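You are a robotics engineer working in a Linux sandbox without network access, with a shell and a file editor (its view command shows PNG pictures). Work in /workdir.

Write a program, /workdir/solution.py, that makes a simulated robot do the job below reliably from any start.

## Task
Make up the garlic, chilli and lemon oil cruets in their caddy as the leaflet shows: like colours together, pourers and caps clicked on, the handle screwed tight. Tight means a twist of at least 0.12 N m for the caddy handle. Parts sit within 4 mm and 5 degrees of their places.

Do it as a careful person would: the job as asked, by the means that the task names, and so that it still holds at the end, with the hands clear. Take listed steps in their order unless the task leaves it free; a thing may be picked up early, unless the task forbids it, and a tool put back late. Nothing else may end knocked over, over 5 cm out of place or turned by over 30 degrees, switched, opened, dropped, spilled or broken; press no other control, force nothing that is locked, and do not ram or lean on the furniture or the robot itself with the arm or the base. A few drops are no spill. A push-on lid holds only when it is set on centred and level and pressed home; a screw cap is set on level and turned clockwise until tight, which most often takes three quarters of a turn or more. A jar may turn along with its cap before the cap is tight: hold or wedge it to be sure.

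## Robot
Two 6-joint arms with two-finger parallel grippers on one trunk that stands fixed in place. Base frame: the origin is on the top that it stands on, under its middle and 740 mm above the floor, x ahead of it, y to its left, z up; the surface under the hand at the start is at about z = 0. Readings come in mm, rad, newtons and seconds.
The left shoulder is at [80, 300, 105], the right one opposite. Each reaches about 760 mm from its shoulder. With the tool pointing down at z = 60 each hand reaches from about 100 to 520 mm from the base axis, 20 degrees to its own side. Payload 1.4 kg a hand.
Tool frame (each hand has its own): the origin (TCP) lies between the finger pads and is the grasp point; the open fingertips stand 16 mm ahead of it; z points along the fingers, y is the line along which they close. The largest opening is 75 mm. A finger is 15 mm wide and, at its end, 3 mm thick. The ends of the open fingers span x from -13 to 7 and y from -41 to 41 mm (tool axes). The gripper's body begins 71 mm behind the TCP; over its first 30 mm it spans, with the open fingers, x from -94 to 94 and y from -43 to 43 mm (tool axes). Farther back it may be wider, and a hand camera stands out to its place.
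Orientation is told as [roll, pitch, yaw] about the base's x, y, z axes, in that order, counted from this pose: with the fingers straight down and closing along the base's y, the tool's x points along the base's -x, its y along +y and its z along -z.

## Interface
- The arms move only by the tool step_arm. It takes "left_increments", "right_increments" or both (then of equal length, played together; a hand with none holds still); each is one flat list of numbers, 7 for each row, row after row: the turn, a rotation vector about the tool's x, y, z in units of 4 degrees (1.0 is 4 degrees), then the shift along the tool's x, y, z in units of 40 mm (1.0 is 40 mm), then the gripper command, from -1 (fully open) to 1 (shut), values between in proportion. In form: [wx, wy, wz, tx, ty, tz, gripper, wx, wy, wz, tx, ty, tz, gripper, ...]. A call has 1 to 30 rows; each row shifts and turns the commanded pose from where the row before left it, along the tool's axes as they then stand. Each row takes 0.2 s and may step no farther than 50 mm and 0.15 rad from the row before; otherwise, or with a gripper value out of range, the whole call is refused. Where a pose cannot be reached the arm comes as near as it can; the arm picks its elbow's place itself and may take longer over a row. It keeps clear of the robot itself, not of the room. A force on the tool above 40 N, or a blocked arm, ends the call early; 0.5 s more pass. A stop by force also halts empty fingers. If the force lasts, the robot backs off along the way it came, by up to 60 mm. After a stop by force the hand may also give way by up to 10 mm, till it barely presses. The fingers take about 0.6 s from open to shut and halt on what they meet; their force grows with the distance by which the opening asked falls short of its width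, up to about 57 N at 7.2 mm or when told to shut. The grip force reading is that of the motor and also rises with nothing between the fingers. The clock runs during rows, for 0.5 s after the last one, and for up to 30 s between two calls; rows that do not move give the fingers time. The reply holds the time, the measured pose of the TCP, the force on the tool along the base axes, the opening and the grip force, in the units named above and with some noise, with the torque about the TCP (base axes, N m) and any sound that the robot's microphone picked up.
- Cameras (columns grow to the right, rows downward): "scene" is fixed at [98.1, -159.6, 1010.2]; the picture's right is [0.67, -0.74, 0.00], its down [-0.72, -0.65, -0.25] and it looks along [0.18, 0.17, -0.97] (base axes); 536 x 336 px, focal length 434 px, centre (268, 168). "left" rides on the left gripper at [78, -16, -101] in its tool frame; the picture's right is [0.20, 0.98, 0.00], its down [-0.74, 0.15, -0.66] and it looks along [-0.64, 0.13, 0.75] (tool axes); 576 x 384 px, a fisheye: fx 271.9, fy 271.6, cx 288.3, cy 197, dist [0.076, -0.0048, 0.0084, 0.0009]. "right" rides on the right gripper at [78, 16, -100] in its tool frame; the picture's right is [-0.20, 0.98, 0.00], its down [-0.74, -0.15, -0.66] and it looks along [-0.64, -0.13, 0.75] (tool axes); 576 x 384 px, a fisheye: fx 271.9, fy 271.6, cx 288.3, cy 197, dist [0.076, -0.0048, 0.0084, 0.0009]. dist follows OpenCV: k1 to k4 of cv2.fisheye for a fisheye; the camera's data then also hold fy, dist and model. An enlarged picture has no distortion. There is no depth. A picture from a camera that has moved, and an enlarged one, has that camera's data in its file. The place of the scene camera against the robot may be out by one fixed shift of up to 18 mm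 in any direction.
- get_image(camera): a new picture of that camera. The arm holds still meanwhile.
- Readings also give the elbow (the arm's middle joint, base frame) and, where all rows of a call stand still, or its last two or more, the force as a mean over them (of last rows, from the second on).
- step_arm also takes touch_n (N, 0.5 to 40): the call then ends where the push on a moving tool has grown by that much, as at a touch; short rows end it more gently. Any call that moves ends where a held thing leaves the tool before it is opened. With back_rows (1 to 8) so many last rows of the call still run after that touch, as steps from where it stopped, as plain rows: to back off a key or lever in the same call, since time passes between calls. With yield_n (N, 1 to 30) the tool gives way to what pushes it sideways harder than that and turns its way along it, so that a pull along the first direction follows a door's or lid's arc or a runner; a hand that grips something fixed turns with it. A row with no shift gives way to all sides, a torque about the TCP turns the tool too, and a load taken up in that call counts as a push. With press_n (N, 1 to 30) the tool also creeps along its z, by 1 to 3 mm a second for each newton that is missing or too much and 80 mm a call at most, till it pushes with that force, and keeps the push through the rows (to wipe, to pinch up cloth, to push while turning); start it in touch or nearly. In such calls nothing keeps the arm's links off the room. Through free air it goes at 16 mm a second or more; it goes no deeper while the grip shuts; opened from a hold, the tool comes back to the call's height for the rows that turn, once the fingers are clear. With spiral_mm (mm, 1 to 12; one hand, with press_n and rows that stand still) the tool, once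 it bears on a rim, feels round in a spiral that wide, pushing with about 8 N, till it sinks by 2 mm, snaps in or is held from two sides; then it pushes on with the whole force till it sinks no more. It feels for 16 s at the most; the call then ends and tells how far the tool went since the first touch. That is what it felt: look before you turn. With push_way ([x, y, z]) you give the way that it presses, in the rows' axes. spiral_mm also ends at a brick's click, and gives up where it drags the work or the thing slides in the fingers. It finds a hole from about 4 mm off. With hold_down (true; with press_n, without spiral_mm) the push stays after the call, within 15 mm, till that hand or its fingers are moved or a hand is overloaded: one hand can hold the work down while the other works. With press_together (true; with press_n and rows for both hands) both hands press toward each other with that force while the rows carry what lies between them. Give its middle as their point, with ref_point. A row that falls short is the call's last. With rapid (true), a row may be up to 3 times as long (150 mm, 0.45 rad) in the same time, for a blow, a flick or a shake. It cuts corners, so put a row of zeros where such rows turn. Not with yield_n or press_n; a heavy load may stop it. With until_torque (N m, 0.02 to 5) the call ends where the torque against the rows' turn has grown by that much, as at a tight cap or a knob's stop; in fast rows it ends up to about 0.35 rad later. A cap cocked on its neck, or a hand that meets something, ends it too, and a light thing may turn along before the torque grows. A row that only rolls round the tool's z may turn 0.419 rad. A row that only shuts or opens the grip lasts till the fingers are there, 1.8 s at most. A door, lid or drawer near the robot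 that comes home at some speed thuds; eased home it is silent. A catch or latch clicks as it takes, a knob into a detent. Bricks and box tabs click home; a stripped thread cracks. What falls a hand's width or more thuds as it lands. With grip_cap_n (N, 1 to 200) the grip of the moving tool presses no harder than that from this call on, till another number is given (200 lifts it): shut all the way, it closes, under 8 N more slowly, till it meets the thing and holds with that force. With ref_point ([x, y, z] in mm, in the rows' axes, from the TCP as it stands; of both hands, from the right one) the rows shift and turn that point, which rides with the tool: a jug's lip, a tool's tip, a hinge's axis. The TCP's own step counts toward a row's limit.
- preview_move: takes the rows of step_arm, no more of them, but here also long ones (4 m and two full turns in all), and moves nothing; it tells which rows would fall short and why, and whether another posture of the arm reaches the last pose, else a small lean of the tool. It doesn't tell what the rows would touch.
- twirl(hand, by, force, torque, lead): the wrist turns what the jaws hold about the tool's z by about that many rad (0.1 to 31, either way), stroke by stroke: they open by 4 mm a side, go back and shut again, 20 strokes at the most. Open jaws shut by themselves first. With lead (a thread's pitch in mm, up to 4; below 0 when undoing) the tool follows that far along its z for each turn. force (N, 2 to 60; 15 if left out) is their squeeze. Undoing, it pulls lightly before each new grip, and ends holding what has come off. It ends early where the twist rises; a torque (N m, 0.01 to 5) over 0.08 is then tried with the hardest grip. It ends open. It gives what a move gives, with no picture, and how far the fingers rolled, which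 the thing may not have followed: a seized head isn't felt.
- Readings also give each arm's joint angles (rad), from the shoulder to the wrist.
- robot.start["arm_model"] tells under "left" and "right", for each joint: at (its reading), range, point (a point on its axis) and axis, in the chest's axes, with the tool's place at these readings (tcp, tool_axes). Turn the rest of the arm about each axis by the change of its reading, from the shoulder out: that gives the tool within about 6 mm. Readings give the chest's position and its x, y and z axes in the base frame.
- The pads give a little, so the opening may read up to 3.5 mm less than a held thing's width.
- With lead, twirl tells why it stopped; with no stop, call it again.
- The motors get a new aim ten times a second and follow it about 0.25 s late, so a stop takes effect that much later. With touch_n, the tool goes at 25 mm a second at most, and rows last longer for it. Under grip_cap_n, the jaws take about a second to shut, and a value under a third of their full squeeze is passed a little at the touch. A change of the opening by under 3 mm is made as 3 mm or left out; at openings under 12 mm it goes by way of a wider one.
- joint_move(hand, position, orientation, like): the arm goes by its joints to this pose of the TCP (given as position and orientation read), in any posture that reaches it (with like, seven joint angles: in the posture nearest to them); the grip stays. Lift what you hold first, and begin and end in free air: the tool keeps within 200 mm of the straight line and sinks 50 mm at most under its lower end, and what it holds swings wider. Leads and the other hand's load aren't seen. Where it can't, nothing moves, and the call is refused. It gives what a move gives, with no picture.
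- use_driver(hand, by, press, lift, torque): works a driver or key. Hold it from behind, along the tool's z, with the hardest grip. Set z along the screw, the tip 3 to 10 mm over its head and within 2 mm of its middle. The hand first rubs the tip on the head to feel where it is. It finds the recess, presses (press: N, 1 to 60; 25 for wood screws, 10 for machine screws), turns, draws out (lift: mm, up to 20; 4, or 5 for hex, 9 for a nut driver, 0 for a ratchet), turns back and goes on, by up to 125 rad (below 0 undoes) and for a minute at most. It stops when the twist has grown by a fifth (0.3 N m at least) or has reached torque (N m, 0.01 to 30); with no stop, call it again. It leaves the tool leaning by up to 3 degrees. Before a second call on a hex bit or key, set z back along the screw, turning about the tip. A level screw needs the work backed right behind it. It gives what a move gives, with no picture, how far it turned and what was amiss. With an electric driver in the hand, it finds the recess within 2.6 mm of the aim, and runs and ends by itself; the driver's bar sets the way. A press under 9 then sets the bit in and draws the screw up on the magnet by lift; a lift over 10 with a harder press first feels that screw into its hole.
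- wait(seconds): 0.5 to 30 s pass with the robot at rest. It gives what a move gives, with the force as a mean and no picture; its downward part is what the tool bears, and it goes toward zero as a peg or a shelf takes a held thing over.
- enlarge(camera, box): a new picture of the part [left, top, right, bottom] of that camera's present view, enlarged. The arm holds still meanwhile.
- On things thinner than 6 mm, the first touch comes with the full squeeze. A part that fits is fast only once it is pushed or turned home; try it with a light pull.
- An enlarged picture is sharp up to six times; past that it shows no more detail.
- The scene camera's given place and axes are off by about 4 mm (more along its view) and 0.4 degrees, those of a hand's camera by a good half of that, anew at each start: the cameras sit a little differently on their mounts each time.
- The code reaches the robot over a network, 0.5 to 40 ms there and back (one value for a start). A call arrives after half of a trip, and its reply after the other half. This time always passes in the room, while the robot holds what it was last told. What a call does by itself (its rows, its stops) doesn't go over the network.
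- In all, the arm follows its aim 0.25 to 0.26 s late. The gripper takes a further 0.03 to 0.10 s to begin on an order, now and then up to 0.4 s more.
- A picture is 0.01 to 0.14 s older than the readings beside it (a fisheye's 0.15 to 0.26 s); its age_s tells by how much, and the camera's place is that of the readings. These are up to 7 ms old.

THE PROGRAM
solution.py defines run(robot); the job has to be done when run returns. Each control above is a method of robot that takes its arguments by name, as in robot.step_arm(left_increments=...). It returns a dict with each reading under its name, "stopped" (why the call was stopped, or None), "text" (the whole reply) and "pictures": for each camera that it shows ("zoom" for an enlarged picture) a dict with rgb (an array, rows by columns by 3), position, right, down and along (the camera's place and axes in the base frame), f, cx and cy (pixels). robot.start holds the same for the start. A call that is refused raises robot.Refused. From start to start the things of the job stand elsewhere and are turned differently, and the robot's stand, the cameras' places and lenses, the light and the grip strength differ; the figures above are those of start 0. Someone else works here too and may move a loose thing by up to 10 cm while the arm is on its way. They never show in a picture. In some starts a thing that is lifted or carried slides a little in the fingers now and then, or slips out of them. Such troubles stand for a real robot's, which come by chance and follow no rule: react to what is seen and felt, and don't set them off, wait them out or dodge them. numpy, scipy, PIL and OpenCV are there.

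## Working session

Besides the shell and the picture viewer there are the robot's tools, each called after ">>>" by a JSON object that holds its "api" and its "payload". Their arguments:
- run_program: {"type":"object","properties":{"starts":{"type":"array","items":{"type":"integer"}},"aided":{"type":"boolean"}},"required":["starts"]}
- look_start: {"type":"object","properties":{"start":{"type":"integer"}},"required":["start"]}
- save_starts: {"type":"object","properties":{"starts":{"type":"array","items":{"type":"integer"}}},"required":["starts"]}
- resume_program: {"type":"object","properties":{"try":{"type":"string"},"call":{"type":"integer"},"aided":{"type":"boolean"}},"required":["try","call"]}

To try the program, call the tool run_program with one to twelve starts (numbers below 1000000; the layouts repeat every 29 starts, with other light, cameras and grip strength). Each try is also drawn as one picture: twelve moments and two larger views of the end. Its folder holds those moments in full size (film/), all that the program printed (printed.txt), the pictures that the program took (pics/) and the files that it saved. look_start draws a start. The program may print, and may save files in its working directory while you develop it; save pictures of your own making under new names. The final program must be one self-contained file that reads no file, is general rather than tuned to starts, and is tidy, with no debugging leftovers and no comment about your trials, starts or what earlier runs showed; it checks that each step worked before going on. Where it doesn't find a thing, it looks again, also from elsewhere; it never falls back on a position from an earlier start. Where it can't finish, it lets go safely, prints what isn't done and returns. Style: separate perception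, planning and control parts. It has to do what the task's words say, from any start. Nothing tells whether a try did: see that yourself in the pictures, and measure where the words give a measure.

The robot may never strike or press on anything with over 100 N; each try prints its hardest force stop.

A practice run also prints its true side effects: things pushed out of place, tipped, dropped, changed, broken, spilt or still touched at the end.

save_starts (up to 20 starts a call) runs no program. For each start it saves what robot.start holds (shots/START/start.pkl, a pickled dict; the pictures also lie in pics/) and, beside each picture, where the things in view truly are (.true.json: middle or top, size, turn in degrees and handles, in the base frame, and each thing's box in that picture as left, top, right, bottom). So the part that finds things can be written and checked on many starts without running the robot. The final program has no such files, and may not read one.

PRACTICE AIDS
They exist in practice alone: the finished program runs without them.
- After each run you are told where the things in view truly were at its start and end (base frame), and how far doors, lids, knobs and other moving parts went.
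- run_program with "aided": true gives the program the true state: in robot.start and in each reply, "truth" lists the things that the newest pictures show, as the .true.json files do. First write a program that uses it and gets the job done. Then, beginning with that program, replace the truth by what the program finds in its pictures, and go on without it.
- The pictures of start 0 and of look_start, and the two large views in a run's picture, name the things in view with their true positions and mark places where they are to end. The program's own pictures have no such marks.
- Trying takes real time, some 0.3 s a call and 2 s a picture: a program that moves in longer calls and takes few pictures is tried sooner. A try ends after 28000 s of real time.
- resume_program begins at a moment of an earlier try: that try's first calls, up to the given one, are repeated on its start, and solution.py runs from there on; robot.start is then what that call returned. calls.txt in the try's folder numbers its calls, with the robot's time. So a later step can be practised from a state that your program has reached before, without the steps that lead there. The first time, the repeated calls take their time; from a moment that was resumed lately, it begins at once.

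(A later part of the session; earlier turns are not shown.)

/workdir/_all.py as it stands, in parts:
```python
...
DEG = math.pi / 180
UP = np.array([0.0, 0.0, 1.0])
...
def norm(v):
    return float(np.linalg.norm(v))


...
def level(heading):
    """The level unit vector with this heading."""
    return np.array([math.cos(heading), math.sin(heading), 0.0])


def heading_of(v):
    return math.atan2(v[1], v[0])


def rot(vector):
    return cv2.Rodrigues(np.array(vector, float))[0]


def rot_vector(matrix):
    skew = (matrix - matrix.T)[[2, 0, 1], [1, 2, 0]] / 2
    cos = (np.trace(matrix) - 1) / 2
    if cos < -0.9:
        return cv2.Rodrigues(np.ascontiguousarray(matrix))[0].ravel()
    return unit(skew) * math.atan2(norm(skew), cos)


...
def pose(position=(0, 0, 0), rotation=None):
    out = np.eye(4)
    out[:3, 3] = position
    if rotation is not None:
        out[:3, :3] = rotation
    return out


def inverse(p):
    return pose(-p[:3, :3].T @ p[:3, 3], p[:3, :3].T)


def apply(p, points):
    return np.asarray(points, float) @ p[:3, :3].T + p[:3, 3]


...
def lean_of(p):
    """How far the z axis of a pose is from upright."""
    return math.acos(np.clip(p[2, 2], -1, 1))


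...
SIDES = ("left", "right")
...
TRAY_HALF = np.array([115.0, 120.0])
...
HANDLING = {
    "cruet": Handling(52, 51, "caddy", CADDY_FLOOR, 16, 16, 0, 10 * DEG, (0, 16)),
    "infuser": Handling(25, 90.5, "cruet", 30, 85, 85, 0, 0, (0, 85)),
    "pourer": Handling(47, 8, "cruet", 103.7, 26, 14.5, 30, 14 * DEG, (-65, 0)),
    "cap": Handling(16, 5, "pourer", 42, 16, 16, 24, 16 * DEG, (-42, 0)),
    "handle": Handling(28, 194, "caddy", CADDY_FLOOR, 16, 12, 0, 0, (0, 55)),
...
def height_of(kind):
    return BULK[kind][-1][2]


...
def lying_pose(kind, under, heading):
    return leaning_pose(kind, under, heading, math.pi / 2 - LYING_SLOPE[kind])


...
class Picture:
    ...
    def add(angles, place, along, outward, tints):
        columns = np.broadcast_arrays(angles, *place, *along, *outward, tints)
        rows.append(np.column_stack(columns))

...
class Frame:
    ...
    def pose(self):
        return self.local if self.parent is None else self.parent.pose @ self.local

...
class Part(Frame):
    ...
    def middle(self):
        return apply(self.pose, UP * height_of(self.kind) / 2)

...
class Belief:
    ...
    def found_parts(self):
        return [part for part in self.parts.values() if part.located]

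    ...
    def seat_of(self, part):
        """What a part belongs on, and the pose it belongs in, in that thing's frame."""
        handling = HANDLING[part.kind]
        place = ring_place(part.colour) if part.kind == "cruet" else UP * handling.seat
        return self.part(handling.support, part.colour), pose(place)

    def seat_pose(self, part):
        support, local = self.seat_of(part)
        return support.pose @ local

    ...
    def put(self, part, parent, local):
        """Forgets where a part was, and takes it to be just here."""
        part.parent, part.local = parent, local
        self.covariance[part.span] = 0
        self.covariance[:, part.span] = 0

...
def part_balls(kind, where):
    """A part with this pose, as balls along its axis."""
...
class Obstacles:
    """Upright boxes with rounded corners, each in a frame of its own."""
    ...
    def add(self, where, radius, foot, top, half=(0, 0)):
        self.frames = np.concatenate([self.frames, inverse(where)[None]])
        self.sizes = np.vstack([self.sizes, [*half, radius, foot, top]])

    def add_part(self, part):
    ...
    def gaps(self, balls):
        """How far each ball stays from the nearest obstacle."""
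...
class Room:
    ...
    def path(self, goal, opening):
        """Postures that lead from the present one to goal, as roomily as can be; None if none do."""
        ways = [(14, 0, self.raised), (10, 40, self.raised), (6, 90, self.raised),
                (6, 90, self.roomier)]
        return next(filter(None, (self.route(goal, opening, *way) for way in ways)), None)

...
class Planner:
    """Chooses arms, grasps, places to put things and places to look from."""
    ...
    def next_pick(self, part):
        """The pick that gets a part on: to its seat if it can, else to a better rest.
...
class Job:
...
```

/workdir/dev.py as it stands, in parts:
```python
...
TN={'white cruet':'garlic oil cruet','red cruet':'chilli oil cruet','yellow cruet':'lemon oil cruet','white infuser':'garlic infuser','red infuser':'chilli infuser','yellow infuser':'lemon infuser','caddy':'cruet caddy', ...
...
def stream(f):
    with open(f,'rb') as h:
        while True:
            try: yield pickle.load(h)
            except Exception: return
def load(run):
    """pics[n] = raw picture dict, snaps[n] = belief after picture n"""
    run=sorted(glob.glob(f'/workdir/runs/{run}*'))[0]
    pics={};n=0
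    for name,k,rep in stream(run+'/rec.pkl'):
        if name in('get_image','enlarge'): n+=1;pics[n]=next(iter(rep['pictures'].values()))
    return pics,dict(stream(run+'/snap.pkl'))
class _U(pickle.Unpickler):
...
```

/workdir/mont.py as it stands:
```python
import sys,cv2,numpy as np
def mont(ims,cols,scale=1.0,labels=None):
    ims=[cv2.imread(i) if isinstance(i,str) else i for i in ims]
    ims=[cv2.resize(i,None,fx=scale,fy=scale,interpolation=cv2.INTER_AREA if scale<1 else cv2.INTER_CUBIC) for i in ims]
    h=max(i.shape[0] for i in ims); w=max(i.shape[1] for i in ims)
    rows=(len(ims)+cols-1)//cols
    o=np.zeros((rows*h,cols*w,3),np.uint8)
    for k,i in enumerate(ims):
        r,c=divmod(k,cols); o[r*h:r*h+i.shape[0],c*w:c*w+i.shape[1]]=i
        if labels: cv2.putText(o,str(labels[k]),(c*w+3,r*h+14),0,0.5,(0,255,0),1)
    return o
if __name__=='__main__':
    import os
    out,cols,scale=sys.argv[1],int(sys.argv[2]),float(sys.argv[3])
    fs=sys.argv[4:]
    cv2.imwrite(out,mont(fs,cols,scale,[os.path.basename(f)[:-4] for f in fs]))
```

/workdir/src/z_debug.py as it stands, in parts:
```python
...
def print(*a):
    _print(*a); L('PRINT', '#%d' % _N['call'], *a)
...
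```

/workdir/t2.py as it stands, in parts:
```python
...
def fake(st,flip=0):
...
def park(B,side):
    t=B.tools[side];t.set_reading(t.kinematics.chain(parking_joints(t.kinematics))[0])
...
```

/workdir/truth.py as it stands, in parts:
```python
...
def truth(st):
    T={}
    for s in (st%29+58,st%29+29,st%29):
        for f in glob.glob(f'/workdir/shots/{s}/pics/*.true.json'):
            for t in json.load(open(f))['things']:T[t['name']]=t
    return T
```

```bash
cd /workdir && cat src/c_belief.py
```

```text
# ======================================================================
# Perception: what is believed about the arms and the parts
# ======================================================================

class Frame:
    """An uncertain pose in the frame of its parent, or of the base if it has none."""

    size = 6

    def __init__(self, parent=None, local=None):
        self.parent, self.local = parent, np.eye(4) if local is None else local
        self.span = None

    @property
    def pose(self):
        return self.local if self.parent is None else self.parent.pose @ self.local

    @property
    def root(self):
        return self if self.parent is None else self.parent.root

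    def own_rates(self):
        return adjoint(self.pose)

    def correct(self, errors):
        self.local = self.local @ motion(errors)


class Tool(Frame):
    """Where a tool truly is.

    Each joint is off its reading by an offset, a share of its angle, a sag under
    the arm's weight, and a drift that changes as the arm moves. The postures in
    which the arm has been found to get no farther are barred.
    """

    size = 24
    SIGMAS = DEG * np.array([2, 2, 2, 2, 2, 2,
                             0.7, 0.7, 0.7, 0.7, 0.7, 0.7,
                             0, 0.25, 0.9, 0.9, 0.9, 0.9,
                             0.15, 0.2, 0.25, 0.3, 0.3, 0.3])
    DRIFT_ANGLE = 1.0
    REST = np.array([0, 0.2, 1.5, 1.2, math.pi / 2, 0])

    def __init__(self, start, side):
        super().__init__()
        self.side, self.kinematics = side, Kinematics(start, side)
        self.errors, self.suspect, self.barred = np.zeros(self.size), [], []
        self.opening = start[side + "_width"]
        self.set_reading(read_pose(start, side))
        self.lens = Picture(start["pictures"][side], None)
        self.camera = Frame(self, inverse(self.reading) @ self.lens.given_pose)

    def error_terms(self, q):
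        return np.hstack([np.eye(6), np.diag(q - self.REST),
                          np.diag(self.kinematics.weight_torques(q)), np.eye(6)])

    def set_reading(self, reading):
        self.reading, self.read_joints = reading, self.kinematics.solve(reading)
        self.terms = self.error_terms(self.read_joints)
        self.correct(0)

    def correct(self, errors):
        self.errors = self.errors + errors
        self.joints = self.read_joints + self.terms @ self.errors
        self.local = self.kinematics.chain(self.joints)[0]

    def own_rates(self):
        return self.kinematics.joint_twists(self.joints) @ self.terms

    @staticmethod
    def gap_to(joints, postures):
        """About how far, in mm, a posture stays from the neighbourhood of each of these."""
        return min((np.abs(joints - each) @ JOINT_LEVERS - 80 for each in postures),
                   default=math.inf)

    def note_failure(self):
        """A posture in which a pick has failed is suspect at first, and barred the next time."""
        again = self.gap_to(self.joints, self.suspect) < 0
        (self.barred if again else self.suspect).append(self.joints)

    def joints_to_read(self, joints, rounds=3):
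        """What the joints read when they truly stand at these angles."""
        read = joints - (self.joints - self.read_joints)
        for _ in range(rounds):
            read = joints - self.error_terms(read) @ self.errors
        return read

    def pose_to_read(self, tool):
        """What the tool reads when it truly has this pose."""
        joints = self.kinematics.solve(tool)
        return None if joints is None else self.kinematics.chain(self.joints_to_read(joints))[0]


class Part(Frame):
    """A thing on the table.

    It is known from its first sight on, found while it is not lost, and disturbed
    once it has been lost. It is fast once it has clicked or caught its thread. While
    it is held, grip is its width between the fingers; rested counts how often it has
    been put down on the table.
    """

    def __init__(self, kind, colour=PLAIN):
        super().__init__()
        self.kind, self.colour = kind, colour
        self.name = f"{COLOURS.get(colour, '')} {kind}".strip()
        self.known = self.found = self.disturbed = self.fast = self.seated = False
        self.grip, self.rested = None, 0

    @property
    def middle(self):
        return apply(self.pose, UP * height_of(self.kind) / 2)

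    @property
    def top(self):
        """The height that it reaches to, or would on a tray if it is not found."""
        if not self.found:
            return TRAY_FLOOR + height_of(self.kind)
        return self.middle[2] + height_of(self.kind) / 2

    @property
    def located(self):
        """Whether it is found, and so is all that it sits on."""
        return self.found and getattr(self.parent, "located", True)

    @property
    def held(self):
        return isinstance(self.parent, Tool)

    @property
    def upright(self):
        return lean_of(self.pose) < 25 * DEG


class Belief:
    """A Kalman filter over the errors of both arms, their cameras and all parts."""

    MOUNT_SIGMAS = np.array([2, 2, 3, 0.25 * DEG, 0.25 * DEG, 0.25 * DEG])

    def __init__(self, start):
        self.tools = {side: Tool(start, side) for side in SIDES}
        self.parts = {(kind, colour): Part(kind, colour) for colour in COLOURS
                      for kind in ("cruet", "infuser", "pourer", "cap", "infuser stand")}
        self.parts.update({(kind, PLAIN): Part(kind)
                           for kind in ("caddy", "handle", "handle stand", "tray")})
        self.caddy, self.tray = self.part("caddy"), self.part("tray")
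        self.cruet_tray = None
        self.frames = [*self.tools.values(), *(tool.camera for tool in self.tools.values()),
                       *self.parts.values()]
        self.size = 0
        for frame in self.frames:
            frame.span = slice(self.size, self.size + frame.size)
            self.size += frame.size
        self.covariance = np.zeros((self.size, self.size))
        for tool in self.tools.values():
            self.covariance[tool.span, tool.span] = np.diag(tool.SIGMAS ** 2)
            self.covariance[tool.camera.span, tool.camera.span] = np.diag(self.MOUNT_SIGMAS ** 2)

    def part(self, kind, colour=PLAIN):
        return self.parts.get((kind, colour)) or self.parts.get((kind, PLAIN))

    def found_parts(self):
        return [part for part in self.parts.values() if part.located]

    def held_by(self, tool):
        return next((part for part in self.parts.values() if part.parent is tool), None)

    def seat_of(self, part):
        """What a part belongs on, and the pose it belongs in, in that thing's frame."""
        handling = HANDLING[part.kind]
        place = ring_place(part.colour) if part.kind == "cruet" else UP * handling.seat
        return self.part(handling.support, part.colour), pose(place)

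    def seat_pose(self, part):
        support, local = self.seat_of(part)
        return support.pose @ local

    def floor_heights(self, points):
        """The height of the top that a loose thing would rest on at each point."""
        heights = np.zeros(len(points))
        if self.tray.known:
            local = apply(inverse(self.tray.pose), points)
            heights[np.all(np.abs(local[:, :2]) < TRAY_HALF, axis=1)] = TRAY_FLOOR
            heights[np.hypot(*(points - self.cruet_tray)[:, :2].T) < 125] = TRAY_FLOOR
        return heights

    def rates(self, frame):
        """The twist (base frame) that each error of the belief gives a frame."""
        if frame is None:
            return np.zeros((6, self.size))
        rates = self.rates(frame.parent)
        rates[:, frame.span] += frame.own_rates()
        return rates

    def relation(self, frame, to):
        """A frame's pose in another, and the twist (own frame) that each error gives it there."""
        local = frame.pose if to is None else inverse(to.pose) @ frame.pose
        return local, adjoint(inverse(frame.pose)) @ (self.rates(frame) - self.rates(to))

    def spread(self, rates):
        return rates @ self.covariance @ rates.T

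    def doubt_of(self, rates, point, axes=3):
        """The widest sigma, along the first so many axes, of a point that moves at these rates."""
        return math.sqrt(np.linalg.eigvalsh(self.spread(adjoint(pose(-point))[:axes] @ rates)).max())

    def doubt_of_reach(self, tool, joints, part):
        """How far the lasting errors of an arm may put its tool off a part, in a posture."""
        rates = -self.rates(part)
        terms = tool.error_terms(joints)
        terms[:, -6:] = 0
        rates[:, tool.span] += tool.kinematics.joint_twists(joints) @ terms
        return self.doubt_of(rates, tool.kinematics.chain(joints)[0][:3, 3])

    def doubt_of_fit(self, part):
        """How far, sideways, a part's foot may be from where it is believed over its seat."""
        rates = self.rates(part) - self.rates(self.seat_of(part)[0])
        return self.doubt_of(rates, part.pose[:3, 3], 2)

    def learn(self, rates, information, pull):
        """Takes in a measurement of the twist that these rates give."""
        shared = self.covariance @ rates.T
        gain = shared @ np.linalg.inv(np.eye(len(pull)) + information @ rates @ shared)
        self.covariance -= gain @ information @ shared.T
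        self.covariance = (self.covariance + self.covariance.T) / 2
        errors = gain @ pull
        for frame in self.frames:
            frame.correct(errors[frame.span])

    def take_reading(self, side, reading):
        tool = self.tools[side]
        before = tool.read_joints
        tool.set_reading(reading)
        self.let_drift(tool, np.abs(tool.read_joints - before).sum())

    def let_drift(self, tool, angle):
        """The arm's drift changes as it does over so much motion of its joints."""
        keep = math.exp(-angle / tool.DRIFT_ANGLE)
        drift = slice(tool.span.stop - 6, tool.span.stop)
        self.covariance[drift] *= keep
        self.covariance[:, drift] *= keep
        self.covariance[drift, drift] += np.diag(tool.SIGMAS[-6:] ** 2) * (1 - keep ** 2)
        tool.correct(np.r_[np.zeros(18), (keep - 1) * tool.errors[-6:]])

    def doubt_arm(self, tool):
        """Allows that the arm's errors have been misjudged."""
        self.covariance[tool.span, tool.span] += np.diag((0.15 * tool.SIGMAS) ** 2)

    def put(self, part, parent, local):
        """Forgets where a part was, and takes it to be just here."""
        part.parent, part.local = parent, local
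        self.covariance[part.span] = 0
        self.covariance[:, part.span] = 0

    def loosen(self, frame, shift, turn, about=None):
        """Adds doubt (mm, degrees) along the axes of the pose about, or else its own."""
        carry = np.eye(6) if about is None else adjoint(inverse(frame.pose) @ about)
        sigmas = np.r_[np.ones(3) * shift, np.ones(3) * turn * DEG]
        self.covariance[frame.span, frame.span] += carry @ np.diag(sigmas ** 2) @ carry.T

    def attach(self, part, parent):
        """From now on the part moves with this parent."""
        local, rates = self.relation(part, parent)
        change = np.eye(self.size)
        change[part.span] = rates
        self.covariance = change @ self.covariance @ change.T
        part.parent, part.local = parent, local

    def require(self, part, to, wanted, shift, turn, axes=None):
        """Takes in that the part has the wanted pose in the frame to, give or take so much."""
        local, rates = self.relation(part, to)
        carry = np.eye(6) if axes is None else adjoint(inverse(axes) @ local)
        sigmas = np.r_[np.ones(3) * shift, np.ones(3) * turn * DEG]
        information = carry.T @ np.diag(sigmas ** -2.0) @ carry
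        self.learn(rates, information, information @ twist_of(inverse(local) @ wanted))

    def grasp(self, part, tool):
        """The fingers have closed on the part: it lies midway between them and goes with them."""
        self.attach(part, tool)
        axis = part.local[:3, 2]
        nearest = part.local[:3, 3] + axis * (axis @ (UP * 8 - part.local[:3, 3]))
        squared = rot_vector(rot_onto(axis, unit(axis * [1, 0, 1])))
        if abs(axis[1]) > 0.7:
            nearest = apply(part.local, UP * height_of(part.kind) / 2)
            squared = rot_vector(rot_onto(axis, unit(axis * [0, 1, 0])))
        wanted = shifted(turned(part.local, squared, nearest), nearest * [0, -1, 0])
        turn = max(2, norm(squared) / DEG)
        self.loosen(part, (0.3, 3, 0.3), (turn, 0.7, turn), tool.pose @ pose(UP * 8))
        self.require(part, tool, wanted, (1e3, 0.25, 1e3), (0.7, 1e3, 0.7), pose(nearest))
        self.let_drift(tool, 0.3)

    def resting_pose(self, part):
        """The pose in which a part would rest on the top under it."""
        under = (part.pose[:3, 3] if part.upright else part.middle) * [1, 1, 0]
        under[2] = self.floor_heights(under[None])[0]
        if part.upright:
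            return pose(under)
        return lying_pose(part.kind, under, heading_of(part.pose[:3, 2]))

    def let_go(self, part):
        """The part has been left on the table, where it settles."""
        part.rested += 1
        self.put(part, None, self.resting_pose(part))
        self.loosen(part, (3, 3, 0.5), (0.2, 0.2, 0 if part.upright else 8), pose(part.middle))

    def rest_on_floor(self, part):
        """Takes in that a loose part rests on the top under it, if it nearly does."""
        local, resting = part.pose, self.resting_pose(part)
        if (abs(lowest_of(part.kind, local) - lowest_of(part.kind, resting)) < 4
                and abs(lean_of(local) - lean_of(resting)) < 10 * DEG
                and not 100 < norm((part.middle - self.cruet_tray)[:2]) < CRUET_TRAY_RADIUS):
            squared = rot_vector(rot_onto(local[:3, 2], resting[:3, 2]))
            wanted = set_on(part.kind, turned(local, squared, part.middle),
                            lowest_of(part.kind, resting))
            self.require(part, None, wanted, (1e3, 1e3, 0.5), (1, 1, 1e3), pose(part.middle))

    def place_trays(self):
        """Places the trays and the stands by the parts that stand on them."""
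        for part in self.parts.values():
            if part.kind.endswith("stand"):
                self.put(part, self.part(part.kind.split()[0], part.colour), pose())
                self.attach(part, None)
                part.known = part.found = True
        self.cruet_tray = np.mean([part.middle * [1, 1, 0] for part in self.parts.values()
                                   if part.kind in ("cruet", "handle")], axis=0)
        row = np.array([self.part("infuser", colour).middle for colour in COLOURS])
        pourers = np.mean([self.part("pourer", colour).middle for colour in COLOURS], axis=0)
        back = np.cross(np.linalg.svd(row - row.mean(axis=0))[2][0], UP)
        heading = heading_of(back * (back @ (row.mean(axis=0) - pourers)))
        middle = row.mean(axis=0) * [1, 1, 0] - STAND_ROW * level(heading)
        anchor = self.part("infuser", RED)
        self.put(self.tray, anchor, inverse(anchor.pose) @ pose(middle, rot(UP * heading)))
        self.attach(self.tray, None)
        self.loosen(self.tray, (1.5, 1.5, 0), (0, 0, 0.7))
        self.tray.known = self.tray.found = True
```

```bash
cd /workdir && cat src/z_debug.py | sed -n 1,125p; cat truth.py
```

```text
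# ---------------- debug (not in the final program)
import json, os, pickle, sys, time, traceback
cv2.setNumThreads(1)
np.set_printoptions(precision=2, suppress=True, linewidth=200)
CFG = json.load(open('/workdir/cfg.json'))
_LOG = open('log.txt', 'w'); _N = {'call': 0, 'pic': 0, 'view': None, 'rgb': None, 't': 0, 'truth': {}}
TN={'white cruet':'garlic oil cruet','red cruet':'chilli oil cruet','yellow cruet':'lemon oil cruet','white infuser':'garlic infuser','red infuser':'chilli infuser','yellow infuser':'lemon infuser','caddy':'cruet caddy','handle':'caddy handle','tray':'pourer tray',**{c+' pourer':c+' pourer' for c in('white','red','yellow')},**{c+' cap':c+' spout cap' for c in('white','red','yellow')}}
def L(*a):
    _LOG.write(' '.join(str(x) for x in a) + '\n'); _LOG.flush()
_print = print
def print(*a):
    _print(*a); L('PRINT', '#%d' % _N['call'], *a)
os.makedirs('ov', exist_ok=True); _REC = open('rec.pkl', 'wb'); _SNAP = open('snap.pkl', 'wb')
class Proxy:
    def __init__(s, r):
        _N['truth'].update({t['name']: t for t in r.start.get('truth') or [] if isinstance(t, dict)}); s._r = r; s.start = r.start; s.Refused = r.Refused; pickle.dump(('start', None, r.start), _REC)
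    def __getattr__(s, name):
        def call(**k):
            if name in ('get_image', 'enlarge'): _flush_view()
            rep = getattr(s._r, name)(**k); _N['call'] += 1
            pickle.dump((name, k, rep), _REC); _REC.flush()
            for t in rep.get('truth') or []:
                if isinstance(t, dict): _N['truth'][t['name']] = t
            if name in ('get_image', 'enlarge'):
                _N['pic'] += 1; _N['rgb'] = next(iter(rep['pictures'].values()))['rgb']
                L(f"#{_N['call']} PIC {_N['pic']}", k)
            elif 't' in rep:
                side = _N['side'] = k.get('hand') or ('left' if 'left_increments' in k else 'right' if 'right_increments' in k else _N.get('side', 'left'))
                o = {a: b for a, b in k.items() if 'increments' not in a and a != 'push_way'}
                extra = [l for l in rep['text'].split('\n') if 'reach' in l or not l.startswith(('t:', 'left', 'right', 'chest', 'truth'))]
                L(f"#{_N['call']} {name[:4]} {side[0]} n={len(k.get(side + '_increments', [])) // 7} t={rep['t']} p={rep[side + '_position']} F={rep.get(side + '_mean force', rep[side + '_ft_force'])} M={rep[side + '_torque']} w={rep[side + '_width']}", o or '', rep['stopped'] or '', ' | '.join(extra)[:300])
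            else: L(f"#{_N['call']} {name}", rep['text'][:500])
            return rep
        return call
def _flush_view():
    v = _N['view']
    if v is None or 'marks' not in v.__dict__: return
    pickle.dump((_N['pic'], v.snap()), _SNAP); _SNAP.flush()
    k = 1.5; rgb = _N['rgb']
    im = cv2.resize(np.clip(rgb[..., ::-1] * min(2.5, 120 / np.mean(rgb[..., 1])), 0, 255).astype(np.uint8), None, fx=k, fy=k, interpolation=cv2.INTER_CUBIC)
    for uv, col in v.marks:
        for u in (uv + .5) * k: cv2.circle(im, tuple(int(x) for x in np.round(u * 4 - 2)), 3, col, -1, shift=2)
    cv2.imwrite(f"ov/{_N['pic']:03d}.jpg", im[::-1, ::-1], [1, 88]); _N['view'] = None
def _wrap(cls, name, before=None, after=None):
    f = getattr(cls, name)
    def g(*a, **k):
        if before: before(*a, **k)
        r = f(*a, **k)
        if after: after(r, *a, **k)
        return r
    setattr(cls, name, g)
_FITS = []
def _look(r, arm, *a, **k):
    _N['view'] = r; r.marks = []; r.state = None
    def keep():
        r.state = dict(side=arm.side, camera=r.tool.camera.pose, tool=r.tool.pose, reading=r.tool.reading, opening=r.tool.opening, wood=arm.wood, parts={p.name: p.pose for p in r.belief.found_parts()})
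    keep(); r.keep = keep; r.snap = lambda: r.state
def _mark(v, part, col):
    sp = inverse(v.tool.camera.pose) @ part.pose; o, _ = v.outline(part, sp)
    if 'marks' in v.__dict__: v.keep(); v.marks.append((v.picture.project(apply(sp, o.points)), col))
def _fits():
    s = ' '.join('-' if f is None else 'm%.2f t%.1f s%.0f v%.2f b%.1f;' % (f.fit.matched, f.fit.tinted, f.fit.surprise, f.share, f.breadth) for f in _FITS[-3:]); any_ = any(f is not None for f in _FITS); _FITS.clear(); return s, any_
def _before_follow(v, part):
    _FITS.clear(); _N['was'] = inverse(v.tool.pose) @ part.pose
def _follow(r, v, part):
    s, any_ = _fits()
    if any_:
        _mark(v, part, (0, 255, 0) if r == SEEN else (255, 0, 255)); now = inverse(v.tool.pose) @ part.pose
        d = v.tool.pose[:3, :3] @ (apply(now, UP * height_of(part.kind) / 2) - apply(_N['was'], UP * height_of(part.kind) / 2))
        t = _N['truth'].get(TN.get(part.name))
        L('    ', part.name, r, s, 'd', d, 'at', part.middle.round(1), 'lean %.1f' % (lean_of(part.pose) / DEG), 'true %s %s' % (np.round(t['centre'], 1), t['tilt']) if t else '')
def _find(r, v, part, *a):
    s, any_ = _fits()
    if r: _mark(v, part, (255, 255, 0))
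    if any_: L('    FIND', part.name, r, s, (part.middle.round(1), 'lean %.0f' % (lean_of(part.pose) / DEG)) if r else '')
_wrap(Arm, 'look', after=_look)
_wrap(View, 'fit', after=lambda r, *a, **k: _FITS.append(r))
_wrap(View, 'follow', _before_follow, _follow)
_wrap(View, 'find', lambda *a: _FITS.clear(), _find)
def _true_rel(part, sup):
    a, b = (_N['truth'].get(TN.get(p.name)) for p in (part, sup))
    return np.array(a['centre']) - b['centre'] if a and b else ''
def _rel(job, part):
    sup, loc = job.belief.seat_of(part); rel, H = job.belief.relation(part, sup)
    L('    REL', part.name, 'off', job.belief.seat_pose(part)[:3, :3] @ (rel[:3, 3] - loc[:3, 3]), 'lean %.1f' % (lean_of(rel) / DEG), 'sig', np.sqrt(np.diag(job.belief.spread(H)))[:3], 'true', _true_rel(part, sup))
_wrap(Job, 'look_at_fit', after=lambda r, job, part, e: _rel(job, part))
_wrap(Belief, 'doubt_of_reach', after=lambda r, b, t, j, p: _N.get('dr') != round(r, 2) and (_N.update(dr=round(r, 2)), L('    REACH', t.side, p.name, '%.1f' % r)))
_wrap(Job, 'confirm', after=lambda r, job, arm, part: _rel(job, part))
_wrap(View, 'reconsider', after=lambda r, v, part: L('    WAY', r, _fits()[0], 'head %.0f' % (heading_of(part.pose[:3, 2]) / DEG)))
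_wrap(Planner, 'next_pick', after=lambda r, pl, part: L('PLAN', part.name, r and (r.side, 'cost %.1f tilt %.0f open %.0f' % (r.cost, np.arctan2(-r.grasp[2, 0], -r.grasp[2, 2]) / DEG, r.opening), 'gap', r.gap, 'w', r.width, r.rests and (len(r.rests), 'lean %.0f' % (lean_of(r.rests[0].pose) / DEG)))))
_wrap(Planner, 'stroke', after=lambda r, *a: L('STROKE', np.degrees(r))); Planner.stroke = staticmethod(Planner.stroke)
for _n in ('pick', 'close_on', 'carry', 'insert', 'set_down', 'release', 'make_up', 'mount_handle', 'tighten'):
    _wrap(Job, _n, lambda job, *a, _n=_n, **k: L('==', _n, [getattr(x, 'name', '') for x in a], 'cpu %.0f' % time.process_time()))
class _P(pickle.Pickler):
    def persistent_id(s, o):
        if isinstance(o, Proxy): return 'robot'
        if isinstance(o, type) and globals().get(o.__name__) is o: return o.__name__
class _U(pickle.Unpickler):
    def persistent_load(s, n): return _N['robot'] if n == 'robot' else globals()[n]
def _save(job, *a, **k):
    for t in job.belief.tools.values(): t.lens.image = None
    with open(f"state_{_N['call']}.pkl", 'wb') as f: _P(f).dump(job)
_wrap(Job, 'advance', _save)
if CFG.get('resume'):
    def _init(job, robot):
        _N['robot'] = robot; _N['call'] = CFG['call']
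        old = _U(open(f"/workdir/runs/{CFG['resume']}/state_{CFG['call']}.pkl", 'rb')).load()
        job.misfits = job.misses = 0; job.__dict__.update(old.__dict__)
        for t in job.belief.tools.values(): t.__dict__.setdefault('suspect', [])
    Job.__init__ = _init; Job.survey = lambda job: None
if os.path.exists('/workdir/exp.py'): exec(open('/workdir/exp.py').read())
_run = run
def run(robot):
    try:
        _run(Proxy(robot))
    except Exception:
        print(traceback.format_exc()[-900:])
    _flush_view()
    print('calls', _N['call'], 'pics', _N['pic'], 'cpu %.0f' % time.process_time(), 'MB', __import__('resource').getrusage(0).ru_maxrss // 1024)
import json,glob
def truth(st):
    T={}
    for s in (st%29+58,st%29+29,st%29):
        for f in glob.glob(f'/workdir/shots/{s}/pics/*.true.json'):
            for t in json.load(open(f))['things']:T[t['name']]=t
    return T
```

```bash
cd /workdir && cat > t55.py <<'E'
from dev import *
import os
for run in sorted(glob.glob('runs/03[0-5]_*')):
    st=int(run.split('start')[1]); T=truth(st)
    if not os.path.exists(run+'/snap.pkl'): continue
    rows={}
    for n,s in stream(run+'/snap.pkl'):
        for name,p in s['parts'].items():
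            kind=name.split()[-1]
            if kind not in('cruet','pourer','infuser','handle') or 'stand' in name: continue
            t=T.get(TN[name]);
            if t is None: continue
            mid=apply(p,UP*height_of(kind)/2); c=np.array(t.get('centre',t.get('middle')))
            if norm(mid-c)<30 and norm((s['tool'][:3,3]-mid)[:2])<12 and s['tool'][2,3]<mid[2]+height_of(kind)/2+5 and s['opening']>HANDLING[kind].width+5:
                true=s['tool'][:3,3]+c-mid
                rows[name]=(s['side'],true-s['reading'][:3,3],mid-c,rot_vector(s['tool'][:3,:3]@s['reading'][:3,:3].T)/DEG)
    out=[]
    for side in SIDES:
        r=[x for x in rows.values() if x[0]==side]
        if r: out.append('%s n%d true-read %s sd%s map %s rot %s'%(side[0],len(r),np.mean([x[1] for x in r],0).round(0),np.std([x[1] for x in r],0).round(0),np.mean([x[2] for x in r],0).round(0),np.mean([x[3] for x in r],0).round(0)))
    if out: print(run[5:],' | '.join(out).replace('. ',' ').replace('  ',' '))
E
OMP_NUM_THREADS=1 python3 t55.py
```

```text
030_start205 l n6 true-read [ 2 3 -7.] sd[4 8 2.] map [-7 3 -0.] rot [ 1 2 -0.] | r n1 true-read [-1 2 0.] sd[0 0 0.] map [ 2 6 -0.] rot [ 1 -1 2.]
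030_start207 l n6 true-read [ 1 4 -6.] sd[2 7 2.] map [-7 -1 -0.] rot [2 2 1.]
030_start210 l n5 true-read [ 0 3 -5.] sd[3 4 2.] map [-4 10 -0.] rot [ 1 2 -0.] | r n2 true-read [-2 2 3.] sd[0 0 1.] map [12 8 -0.] rot [ 1 -2 2.]
030_start212 l n6 true-read [ 1 1 -4.] sd[2 6 1.] map [-6 0 -0.] rot [-0 2 1.] | r n1 true-read [ 0 -6 -6.] sd[0 0 0.] map [-4 -1 -0.] rot [-3 2 1.]
030_start217 l n5 true-read [ 2 6 -7.] sd[3 9 2.] map [-10  0 -0.] rot [1 3 0.] | r n1 true-read [-2 -3 -2.] sd[0 0 0.] map [-4 1 0.] rot [-2 1 4.]
030_start226 l n4 true-read [-2 -2 7.] sd[2 5 3.] map [27 -4 -1.] rot [-1 -5 -2.] | r n3 true-read [-2 -5 -3.] sd[1 2 1.] map [ 7 -6 -0.] rot [-1 1 -6.]
031_start208 l n6 true-read [ 1 4 -8.] sd[4 8 2.] map [-10  6 -0.] rot [ 2 3 -2.] | r n2 true-read [-3 0 2.] sd[0 0 1.] map [ 2 9 -0.] rot [ 2 0 -2.]
031_start225 l n2 true-read [-0 0 1.] sd[1 0 0.] map [ 2 -1 -1.] rot [ 1 -1 -1.] | r n1 true-read [ 3 -6 -4.] sd[0 0 0.] map [ 2 1 -1.] rot [-2 -1 -0.]
031_start228 l n4 true-read [-1 -0 3.] sd[1 2 1.] map [11 -3 -0.] rot [-1 -2 -1.] | r n2 true-read [ 2 -9 -4.] sd[3 2 0.] map [-2 -7 0.] rot [-5 1 3.]
031_start236 l n7 true-read [ 1 2 -6.] sd[2 7 2.] map [-7 3 -0.] rot [1 2 2.]
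031_start241 l n6 true-read [ 0 1 -4.] sd[1 6 1.] map [-6 -0 -0.] rot [-0 2 1.] | r n1 true-read [ 1 -6 -6.] sd[0 0 0.] map [-5 -0 -0.] rot [-3 2 1.]
031_start246 l n6 true-read [ 1 4 -7.] sd[3 9 2.] map [-10  1 -0.] rot [ 0 3 -0.] | r n1 true-read [-2 -3 -2.] sd[0 0 0.] map [-4 1 -0.] rot [-2 1 4.]
032_start225 l n1 true-read [-2 1 1.] sd[0 0 0.] map [ 2 -5 -1.] rot [ 1 -0 -1.] | r n3 true-read [-1 3 -3.] sd[0 2 0.] map [-5 -3 -0.] rot [-0 2 -0.]
034_start203 l n5 true-read [-4 -2 4.] sd[3 7 1.] map [13 -3 -0.] rot [-0 -2 2.] | r n1 true-read [-3 4 4.] sd[0 0 0.] map [13 -2 -0.] rot [ 2 -2 -1.]
034_start204 l n6 true-read [-0 1 -3.] sd[1 5 1.] map [-4 -1 -0.] rot [-0 1 0.] | r n1 true-read [-0 -3 -2.] sd[0 0 0.] map [-3 -0 -0.] rot [-2 0 2.]
034_start206 l n7 true-read [-2 -1 0.] sd[1 2 2.] map [ 5 -0 -0.] rot [ 1 -1 -2.]
034_start209 l n7 true-read [-0 1 -3.] sd[2 2 3.] map [ 6 8 -0.] rot [ 0 0 -1.]
034_start211 l n6 true-read [ 0 2 -5.] sd[3 4 3.] map [-4 3 -0.] rot [ 2 1 -1.] | r n1 true-read [-2 -3 -4.] sd[0 0 0.] map [-3 2 0.] rot [-1 1 0.]
034_start213 l n5 true-read [-2 -1 -0.] sd[1 2 2.] map [ 5 -1 -0.] rot [-2 -0 1.] | r n2 true-read [-1 1 2.] sd[0 1 0.] map [ 8 -1 -0.] rot [-1 -1 -2.]
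034_start214 l n6 true-read [ 5  9 -13.] sd[ 5 17 4.] map [-12  6 -0.] rot [1 4 4.]
035_start232 l n6 true-read [-4 -1 4.] sd[3 7 1.] map [13 -6 -0.] rot [-0 -2 2.] | r n1 true-read [-3 4 5.] sd[0 0 0.] map [ 9 -4 -0.] rot [ 2 -2 -1.]
035_start243 l n2 true-read [ -1 -2 -10.] sd[1 1 0.] map [-22 -2 -0.] rot [-2 5 2.]
035_start244 l n7 true-read [-2 1 -2.] sd[2 1 2.] map [ 4 -3 -0.] rot [-1 0 4.]
035_start245 l n7 true-read [-2 0 -1.] sd[1 2 3.] map [ 7 -1 -0.] rot [-1 -1 1.]
035_start247 l n7 true-read [-2 -0 -0.] sd[1 2 1.] map [ 8 4 -0.] rot [ 0 -1 3.]
```

```bash
cd /workdir && cat > t56.py <<'E'
from dev import *
import os
for run in ['runs/034_start214','runs/030_start226','runs/035_start232','runs/035_start243']:
    st=int(run.split('start')[1]); T=truth(st); print(run)
    rows={}
    for n,s in stream(run+'/snap.pkl'):
        for name,p in s['parts'].items():
            kind=name.split()[-1]
            if kind not in('cruet','pourer','infuser','handle') or 'stand' in name: continue
            t=T.get(TN[name]);
            if t is None: continue
            mid=apply(p,UP*height_of(kind)/2); c=np.array(t.get('centre',t.get('middle')))
            if norm(mid-c)<36 and norm((s['tool'][:3,3]-mid)[:2])<12 and s['tool'][2,3]<mid[2]+height_of(kind)/2+5 and s['opening']>HANDLING[kind].width+5:
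                true=s['tool'][:3,3]+c-mid
                b=np.array([60,300 if s['side']=='left' else -300,0]); az=heading_of(true-b); R=rot(-UP*az)
                rows[name]='%s %-15s az %4.0f r %3.0f true-read(rad,tan,z) %s believed-read %s map %s'%(s['side'][0],name,az/DEG,norm((true-b)[:2]),(R@(true-s['reading'][:3,3])).round(0),(R@(s['tool'][:3,3]-s['reading'][:3,3])).round(0),(mid-c).round(0))
    print('\n'.join(rows.values()))
E
OMP_NUM_THREADS=1 python3 t56.py
```

```text
runs/034_start214
l white cruet     az   10 r 188 true-read(rad,tan,z) [ -0.  -3. -11.] believed-read [-21.   1. -11.] map [-21.   0.  -0.]
l red cruet       az    5 r 297 true-read(rad,tan,z) [ -2.  -2. -10.] believed-read [-25.   7. -11.] map [-24.   7.  -1.]
l yellow cruet    az   31 r 249 true-read(rad,tan,z) [ -5. -15. -11.] believed-read [-27.   3. -12.] map [-28.   4.  -0.]
l white pourer    az  -58 r 474 true-read(rad,tan,z) [-18.  21. -13.] believed-read [-25.  25. -12.] map [-0.  8.  0.]
l red pourer      az  -63 r 539 true-read(rad,tan,z) [-18.  22. -21.] believed-read [-23.  30. -21.] map [ 4.  8. -0.]
l yellow pourer   az  -53 r 410 true-read(rad,tan,z) [-15.  20. -10.] believed-read [-25.  22. -10.] map [-5.  9. -0.]
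l handle          az   20 r 339 true-read(rad,tan,z) [ -1.  -9. -15.] believed-read [-25.  14. -16.] map [-30.  13.  -0.]
runs/030_start226
l white cruet     az  -10 r 151 true-read(rad,tan,z) [-0. -8.  6.] believed-read [25. -3.  5.] map [26.  0. -0.]
l red cruet       az   -8 r 262 true-read(rad,tan,z) [ 1. -4.  5.] believed-read [27. -5.  5.] map [26. -4. -1.]
l yellow cruet    az   21 r 194 true-read(rad,tan,z) [1. 5. 5.] believed-read [26. -7.  5.] map [28. -2. -0.]
r white pourer    az   36 r 243 true-read(rad,tan,z) [-4. -3. -3.] believed-read [ -2. -12.  -3.] map [ 7. -6. -0.]
r red pourer      az   18 r 209 true-read(rad,tan,z) [-4. -3. -1.] believed-read [ -3. -10.  -2.] map [ 3. -6. -1.]
r yellow pourer   az   48 r 296 true-read(rad,tan,z) [-6. -5. -4.] believed-read [ -4. -16.  -4.] map [ 9. -6. -0.]
l handle          az   11 r 289 true-read(rad,tan,z) [-4.  1. 12.] believed-read [ 21. -13.   9.] map [ 27. -10.  -3.]
runs/035_start232
l white cruet     az   10 r 215 true-read(rad,tan,z) [-0.  2.  4.] believed-read [11. -5.  3.] map [12. -5. -0.]
l red cruet       az    7 r 326 true-read(rad,tan,z) [-1.  2.  4.] believed-read [10. -9.  4.] map [12. -9. -0.]
l yellow cruet    az   30 r 270 true-read(rad,tan,z) [1. 7. 3.] believed-read [11. -8.  3.] map [16. -8. -0.]
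l white pourer    az  -58 r 473 true-read(rad,tan,z) [  3. -13.   2.] believed-read [12. -8.  2.] map [ 9. -5. -0.]
r red pourer      az   25 r 274 true-read(rad,tan,z) [-1.  5.  5.] believed-read [ 6. -3.  5.] map [ 9. -4. -0.]
l yellow pourer   az  -52 r 409 true-read(rad,tan,z) [  3. -12.   3.] believed-read [12. -5.  3.] map [11. -3. -0.]
l handle          az   22 r 363 true-read(rad,tan,z) [-3.  6.  7.] believed-read [10. -2.  5.] map [15. -3. -1.]
runs/035_start243
l white cruet     az   10 r 187 true-read(rad,tan,z) [ -0.  -3. -10.] believed-read [-22.  -3. -10.] map [-22.  -3.  -0.]
l red cruet       az    5 r 295 true-read(rad,tan,z) [ -2.  -1. -10.] believed-read [-24.  -1. -10.] map [-22.  -1.  -0.]
```

```bash
cd /workdir && cat t42.py t2.py | head -80; grep -n "WORK_AREA" src/*.py
```

```text
from dev import *
data=pickle.load(open('/tmp/caps.pkl','rb')); starts={}
def view_of(d):
    run=d['run']
    if run not in starts: starts[run]=next(stream(f'runs/{run}/rec.pkl'))[2]
    s=d['snap']; B=Belief(starts[run]); tool=B.tools[s['side']]
    tool.set_reading(s['tool']); tool.camera.local=inverse(tool.pose)@s['camera']; tool.opening=s['opening']; B.covariance*=1e-3
    o=B.tools[other_side(s['side'])]; o.set_reading(o.kinematics.chain(parking_joints(o.kinematics))[0])
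    for p in B.parts.values():
        if p.name in s['parts']: B.put(p,None,s['parts'][p.name]); p.found=p.known=True
    return View(B,tool,Picture(d['pic'],s['wood'])),next(p for p in B.parts.values() if p.name==d['name'])
def meas(v,part,sp):
    eye=inverse(sp)[:3,3]; z=22 if eye[2]>11 else 0; cos=abs(unit(eye-UP*z)[2])
    rr=np.arange(0,4.9,0.6); an=np.arange(24)*15*DEG
    pts=np.array([[r*level(a)+UP*z for a in an] for r in rr]); seen=apply(sp,pts.reshape(-1,3))
    uv=v.picture.project(seen).reshape(len(rr),24,2)
    b=np.log(sample(cv2.GaussianBlur(v.picture.image,(0,0),2),uv)[...,:2].mean(axis=2)+6)
    return z,cos,v.in_sight(seen,part).mean(),np.median(np.ptp(b[5:],axis=0)),np.median(np.ptp(b,axis=0)),np.percentile(np.ptp(b,axis=0),30),np.percentile(np.ptp(b[4:],axis=0),30)
if __name__=='__main__':
  out=[]
  for d in data:
    v,part=view_of(d); r=[]
    for g in(part.pose,end_for_end('cap',part.pose)):
        s=v.try_out(part,g,SETTLED)
        r.append(s and (s.likeness,s.identifies,*meas(v,part,s.fit.pose)))
    out.append((d['run'],d['n'],d['name'],lean_of(part.pose)/DEG,r))
  pickle.dump(out,open('/tmp/caps2.pkl','wb'))
from dev import *
def fake(st,flip=0):
    S=pickle.load(open(f'shots/{st}/start.pkl','rb'));B=Belief(S);T=truth(st)
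    for p in B.parts.values():
        n=TN.get(p.name)
        if n not in T or p.kind=='tray': continue
        t=T[n];c=np.array(t['centre'])
        if p.kind=='caddy':W=pose(c*[1,1,0],rot(UP*(t['yaw']+90)*DEG))
        elif t['tilt']>45:W=lying_pose('cap',c*[1,1,0]+UP*(4 if c[2]>10 else 0),(t['yaw']+flip)*DEG)
        else:W=pose([*c[:2],4])
        B.put(p,None,W);p.known=p.found=True
    B.place_trays()
    return B
def park(B,side):
    t=B.tools[side];t.set_reading(t.kinematics.chain(parking_joints(t.kinematics))[0])
def tilt(g): return np.degrees(np.arctan2(g[2,0]*-1,-g[2,2]))
if __name__=='__main__':
  for st in eval(sys.argv[1]):
    B=fake(st,float(sys.argv[2]) if len(sys.argv)>2 else 0);PL=Planner(B);out=[];t0=time.time()
    for s in SIDES:park(B,s)
    for k in('cruet','infuser','pourer','cap','handle'):
        for c in (COLOURS if k!='handle' else [PLAIN]):
          p=B.part(k,c);sup,loc=B.seat_of(p)
          if len(sys.argv)>3 and p.upright: B.put(p,sup,loc);continue
          for n in range(4):
            pk=PL.next_pick(p)
            if pk is None: out.append(p.name+' NONE');break
            t=B.tools[pk.side];room=Room(B,pk.side);q=room.joints(shifted(p.pose@pk.grasp,UP*pk.rise))[0];pa=room.path(q,pk.opening)
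            t.set_reading(shifted(p.pose@pk.grasp,UP*30));B.put(p,t,inverse(pk.grasp));room=Room(B,pk.side)
            pl=PL.placing(room,p,pk.grasp,pk.width,pk.rests);q=room.joints(pl.way[-1])[0];pb=room.path(q,HANDLING[k].width)
            s='%s%s:%s%.0f/%.0f%s%s'%(p.name[0],k[:2],pk.side[0],tilt(pk.grasp),pk.cost,'X' if pa is None else '','Y' if pb is None else '')
            if k=='handle': s+=' str%s'%np.degrees(PL.stroke(Room(B,pk.side,[p]),pl.way[0],B.caddy.middle)).round()
            park(B,pk.side)
            if pk.rests is None: out.append(s);break
            e=pl.way[0]@inverse(pk.grasp);out.append(s+'>%s l%.0f'%(e[:2,3].round(),np.degrees(lean_of(e))))
            B.put(p,None,pose([*e[:2,3],B.floor_heights(e[None,:3,3])[0]]) if lean_of(e)<.5 else e)
          B.put(p,sup,loc)
    print(st,'%.0fs'%(time.time()-t0),' '.join(out),flush=True)
src/d_eyes.py:8:WORK_AREA = np.array([(90.0, -640.0), (480.0, 560.0)])
src/d_eyes.py:194:        low = np.maximum(around[:2] - radius, WORK_AREA[0] - 60)
src/d_eyes.py:195:        high = np.minimum(around[:2] + radius, WORK_AREA[1] + [0, 60])
src/g_job.py:109:        x, y = np.meshgrid(*(np.arange(a, b, 40) for a, b in WORK_AREA.T))
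```

View /workdir/runs/035_start243/film/11_930s.png

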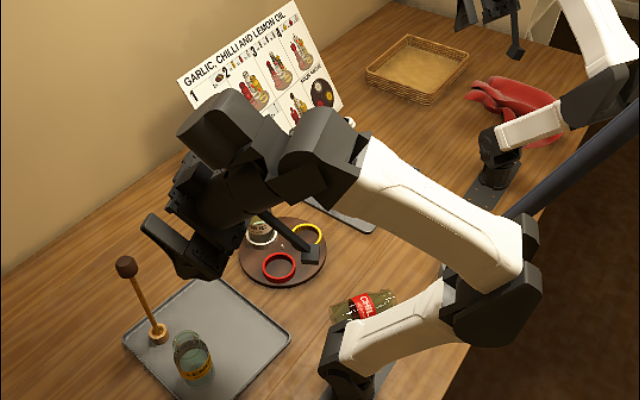

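```bash
cd /workdir && cat > t57.py <<'E'
"""fallen parts that have rolled: is there a plan? usage: t57.py kind seeds"""
from dev import *
from t2 import fake,park
def scene(kind,seed):
    rng=np.random.default_rng(seed);B=fake(seed%29,90);PL=Planner(B)
    for s in SIDES:park(B,s)
    order=[p for k in Job.ORDER for p in B.parts.values() if p.kind==k]
    p=rng.choice([q for q in order if q.kind==kind])
    for q in order[:order.index(p)]: B.put(q,*B.seat_of(q))
    a,b=p.middle*[1,1,0],B.seat_pose(p)[:3,3]*[1,1,0]
    things=Obstacles();things.add(pose(),55,0,1000)
    for t in B.tools.values():
        things.add(pose(t.kinematics.base*[1,1,0]),1,0,20,(34,100))
    for o in B.found_parts():
        if o is not p: things.add_part(o)
    x,y,_=B.tray.middle;things.add(pose([x+345,y-75,0],rot([0,.3,0])),0,-100,340,(191,250))
    ct=B.cruet_tray;cs=[q for q in B.parts.values() if q.kind=='cruet']
    h=(truth(seed%29)['cruet tray']['yaw']+90)*DEG;cp=pose(np.array(truth(seed%29)['cruet tray']['centre'])*[1,1,0],rot(UP*h));H=np.array([115,100.])
    for k in range(4):
        things.add(cp@pose(level(k*math.pi/2)*[*H-2,0]),1,-10,10,np.abs(level((k+1)*math.pi/2)[:2])*(H-2))
    def at(spot,hd):
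        s=spot*[1,1,0]
        s[2]=4*(np.all(np.abs(apply(inverse(cp),s)[:2])<H) or np.all(np.abs(apply(inverse(B.tray.pose),s)[:2])<TRAY_HALF))
        return lying_pose(kind,s,hd)
    free=lambda w: things.gaps(part_balls(kind,w)).min()>0.3
    while True:
        spot=a+rng.uniform(0,1)*(b-a)+rng.uniform(0,90)*level(rng.uniform(0,7));hd=rng.uniform(0,7)
        if free(at(spot,hd)):break
    way=level(hd+math.pi/2*rng.choice([-1,1]));far=rng.exponential(130);touch=False
    for _ in range(int(far/1.5)):
        if not free(at(spot+1.5*way,hd)): touch=True;break
        spot=spot+1.5*way
    B.put(p,None,at(spot,hd));p.disturbed=True
    return B,PL,p,touch
if __name__=='__main__':
  bad=0;seeds=eval(sys.argv[2]);out=[]
  for seed in seeds:
    B,PL,p,touch=scene(sys.argv[1],seed);t=time.time();k=PL.next_pick(p)
    s='%d %s %s h%.0f %s %.0fs '%(seed,p.name,p.middle[:2].round(),heading_of(p.pose[:3,2])/DEG,'T'*touch,time.time()-t)+('NONE' if k is None else '%s c%.1f gap%.0f rests %s'%(k.side[0],k.cost,k.gap,k.rests and round(lean_of(k.rests[0].pose)/DEG)))
    bad+=k is None
    if k is None or k.gap==0 or len(sys.argv)>3: print(s,flush=True)
    out.append('-' if k is None else 'd' if k.rests is None else 's' if lean_of(k.rests[0].pose)<.5 else 'l')
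  print(sys.argv[1],'bad',bad,'of',len(seeds),Counter(out))
E
export OMP_NUM_THREADS=1; (timeout 560 python3 t57.py cruet "range(60)" > /tmp/a.log 2>&1 &) ; timeout 560 python3 t57.py infuser "range(50)" > /tmp/b.log 2>&1; sleep 20; cat /tmp/a.log /tmp/b.log
```

```text
0 yellow cruet [344. 438.] h-34 T 2s NONE
4 yellow cruet [216. 297.] h173 T 10s NONE
6 red cruet [334. 286.] h36 T 1s NONE
8 yellow cruet [202. 277.] h43 T 2s NONE
9 red cruet [345. 282.] h2 T 1s NONE
16 red cruet [400. 298.] h18 T 3s NONE
Traceback (most recent call last):
  File "/workdir/t57.py", line 38, in <module>
    B,PL,p,touch=scene(sys.argv[1],seed);t=time.time();k=PL.next_pick(p)
                 ~~~~~^^^^^^^^^^^^^^^^^^
  File "/workdir/t57.py", line 18, in scene
    h=(truth(seed%29)['cruet tray']['yaw']+90)*DEG;cp=pose(np.array(truth(seed%29)['cruet tray']['centre'])*[1,1,0],rot(UP*h));H=np.array([115,100.])
       ~~~~~~~~~~~~~~^^^^^^^^^^^^^^
KeyError: 'cruet tray'
3 yellow infuser [347.  33.] h-9 T 16s l c13.4 gap0 rests 87
5 yellow infuser [394.  -4.] h6 T 20s NONE
7 yellow infuser [251. -44.] h-10 T 4s r c9.9 gap0 rests None
8 yellow infuser [342.  -1.] h32 T 1s l c9.7 gap0 rests None
12 red infuser [371.  67.] h-145 T 23s r c9.6 gap0 rests 87
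13 yellow infuser [371.  85.] h17 T 17s r c14.9 gap0 rests 87
14 white infuser [ 376. -253.] h86 T 3s NONE
15 yellow infuser [369.  49.] h-23 T 18s r c12.5 gap0 rests 87
17 yellow infuser [315.  14.] h1 T 21s l c10.1 gap0 rests 87
Traceback (most recent call last):
  File "/workdir/t57.py", line 38, in <module>
    B,PL,p,touch=scene(sys.argv[1],seed);t=time.time();k=PL.next_pick(p)
                 ~~~~~^^^^^^^^^^^^^^^^^^
  File "/workdir/t57.py", line 18, in scene
    h=(truth(seed%29)['cruet tray']['yaw']+90)*DEG;cp=pose(np.array(truth(seed%29)['cruet tray']['centre'])*[1,1,0],rot(UP*h));H=np.array([115,100.])
       ~~~~~~~~~~~~~~^^^^^^^^^^^^^^
KeyError: 'cruet tray'
```

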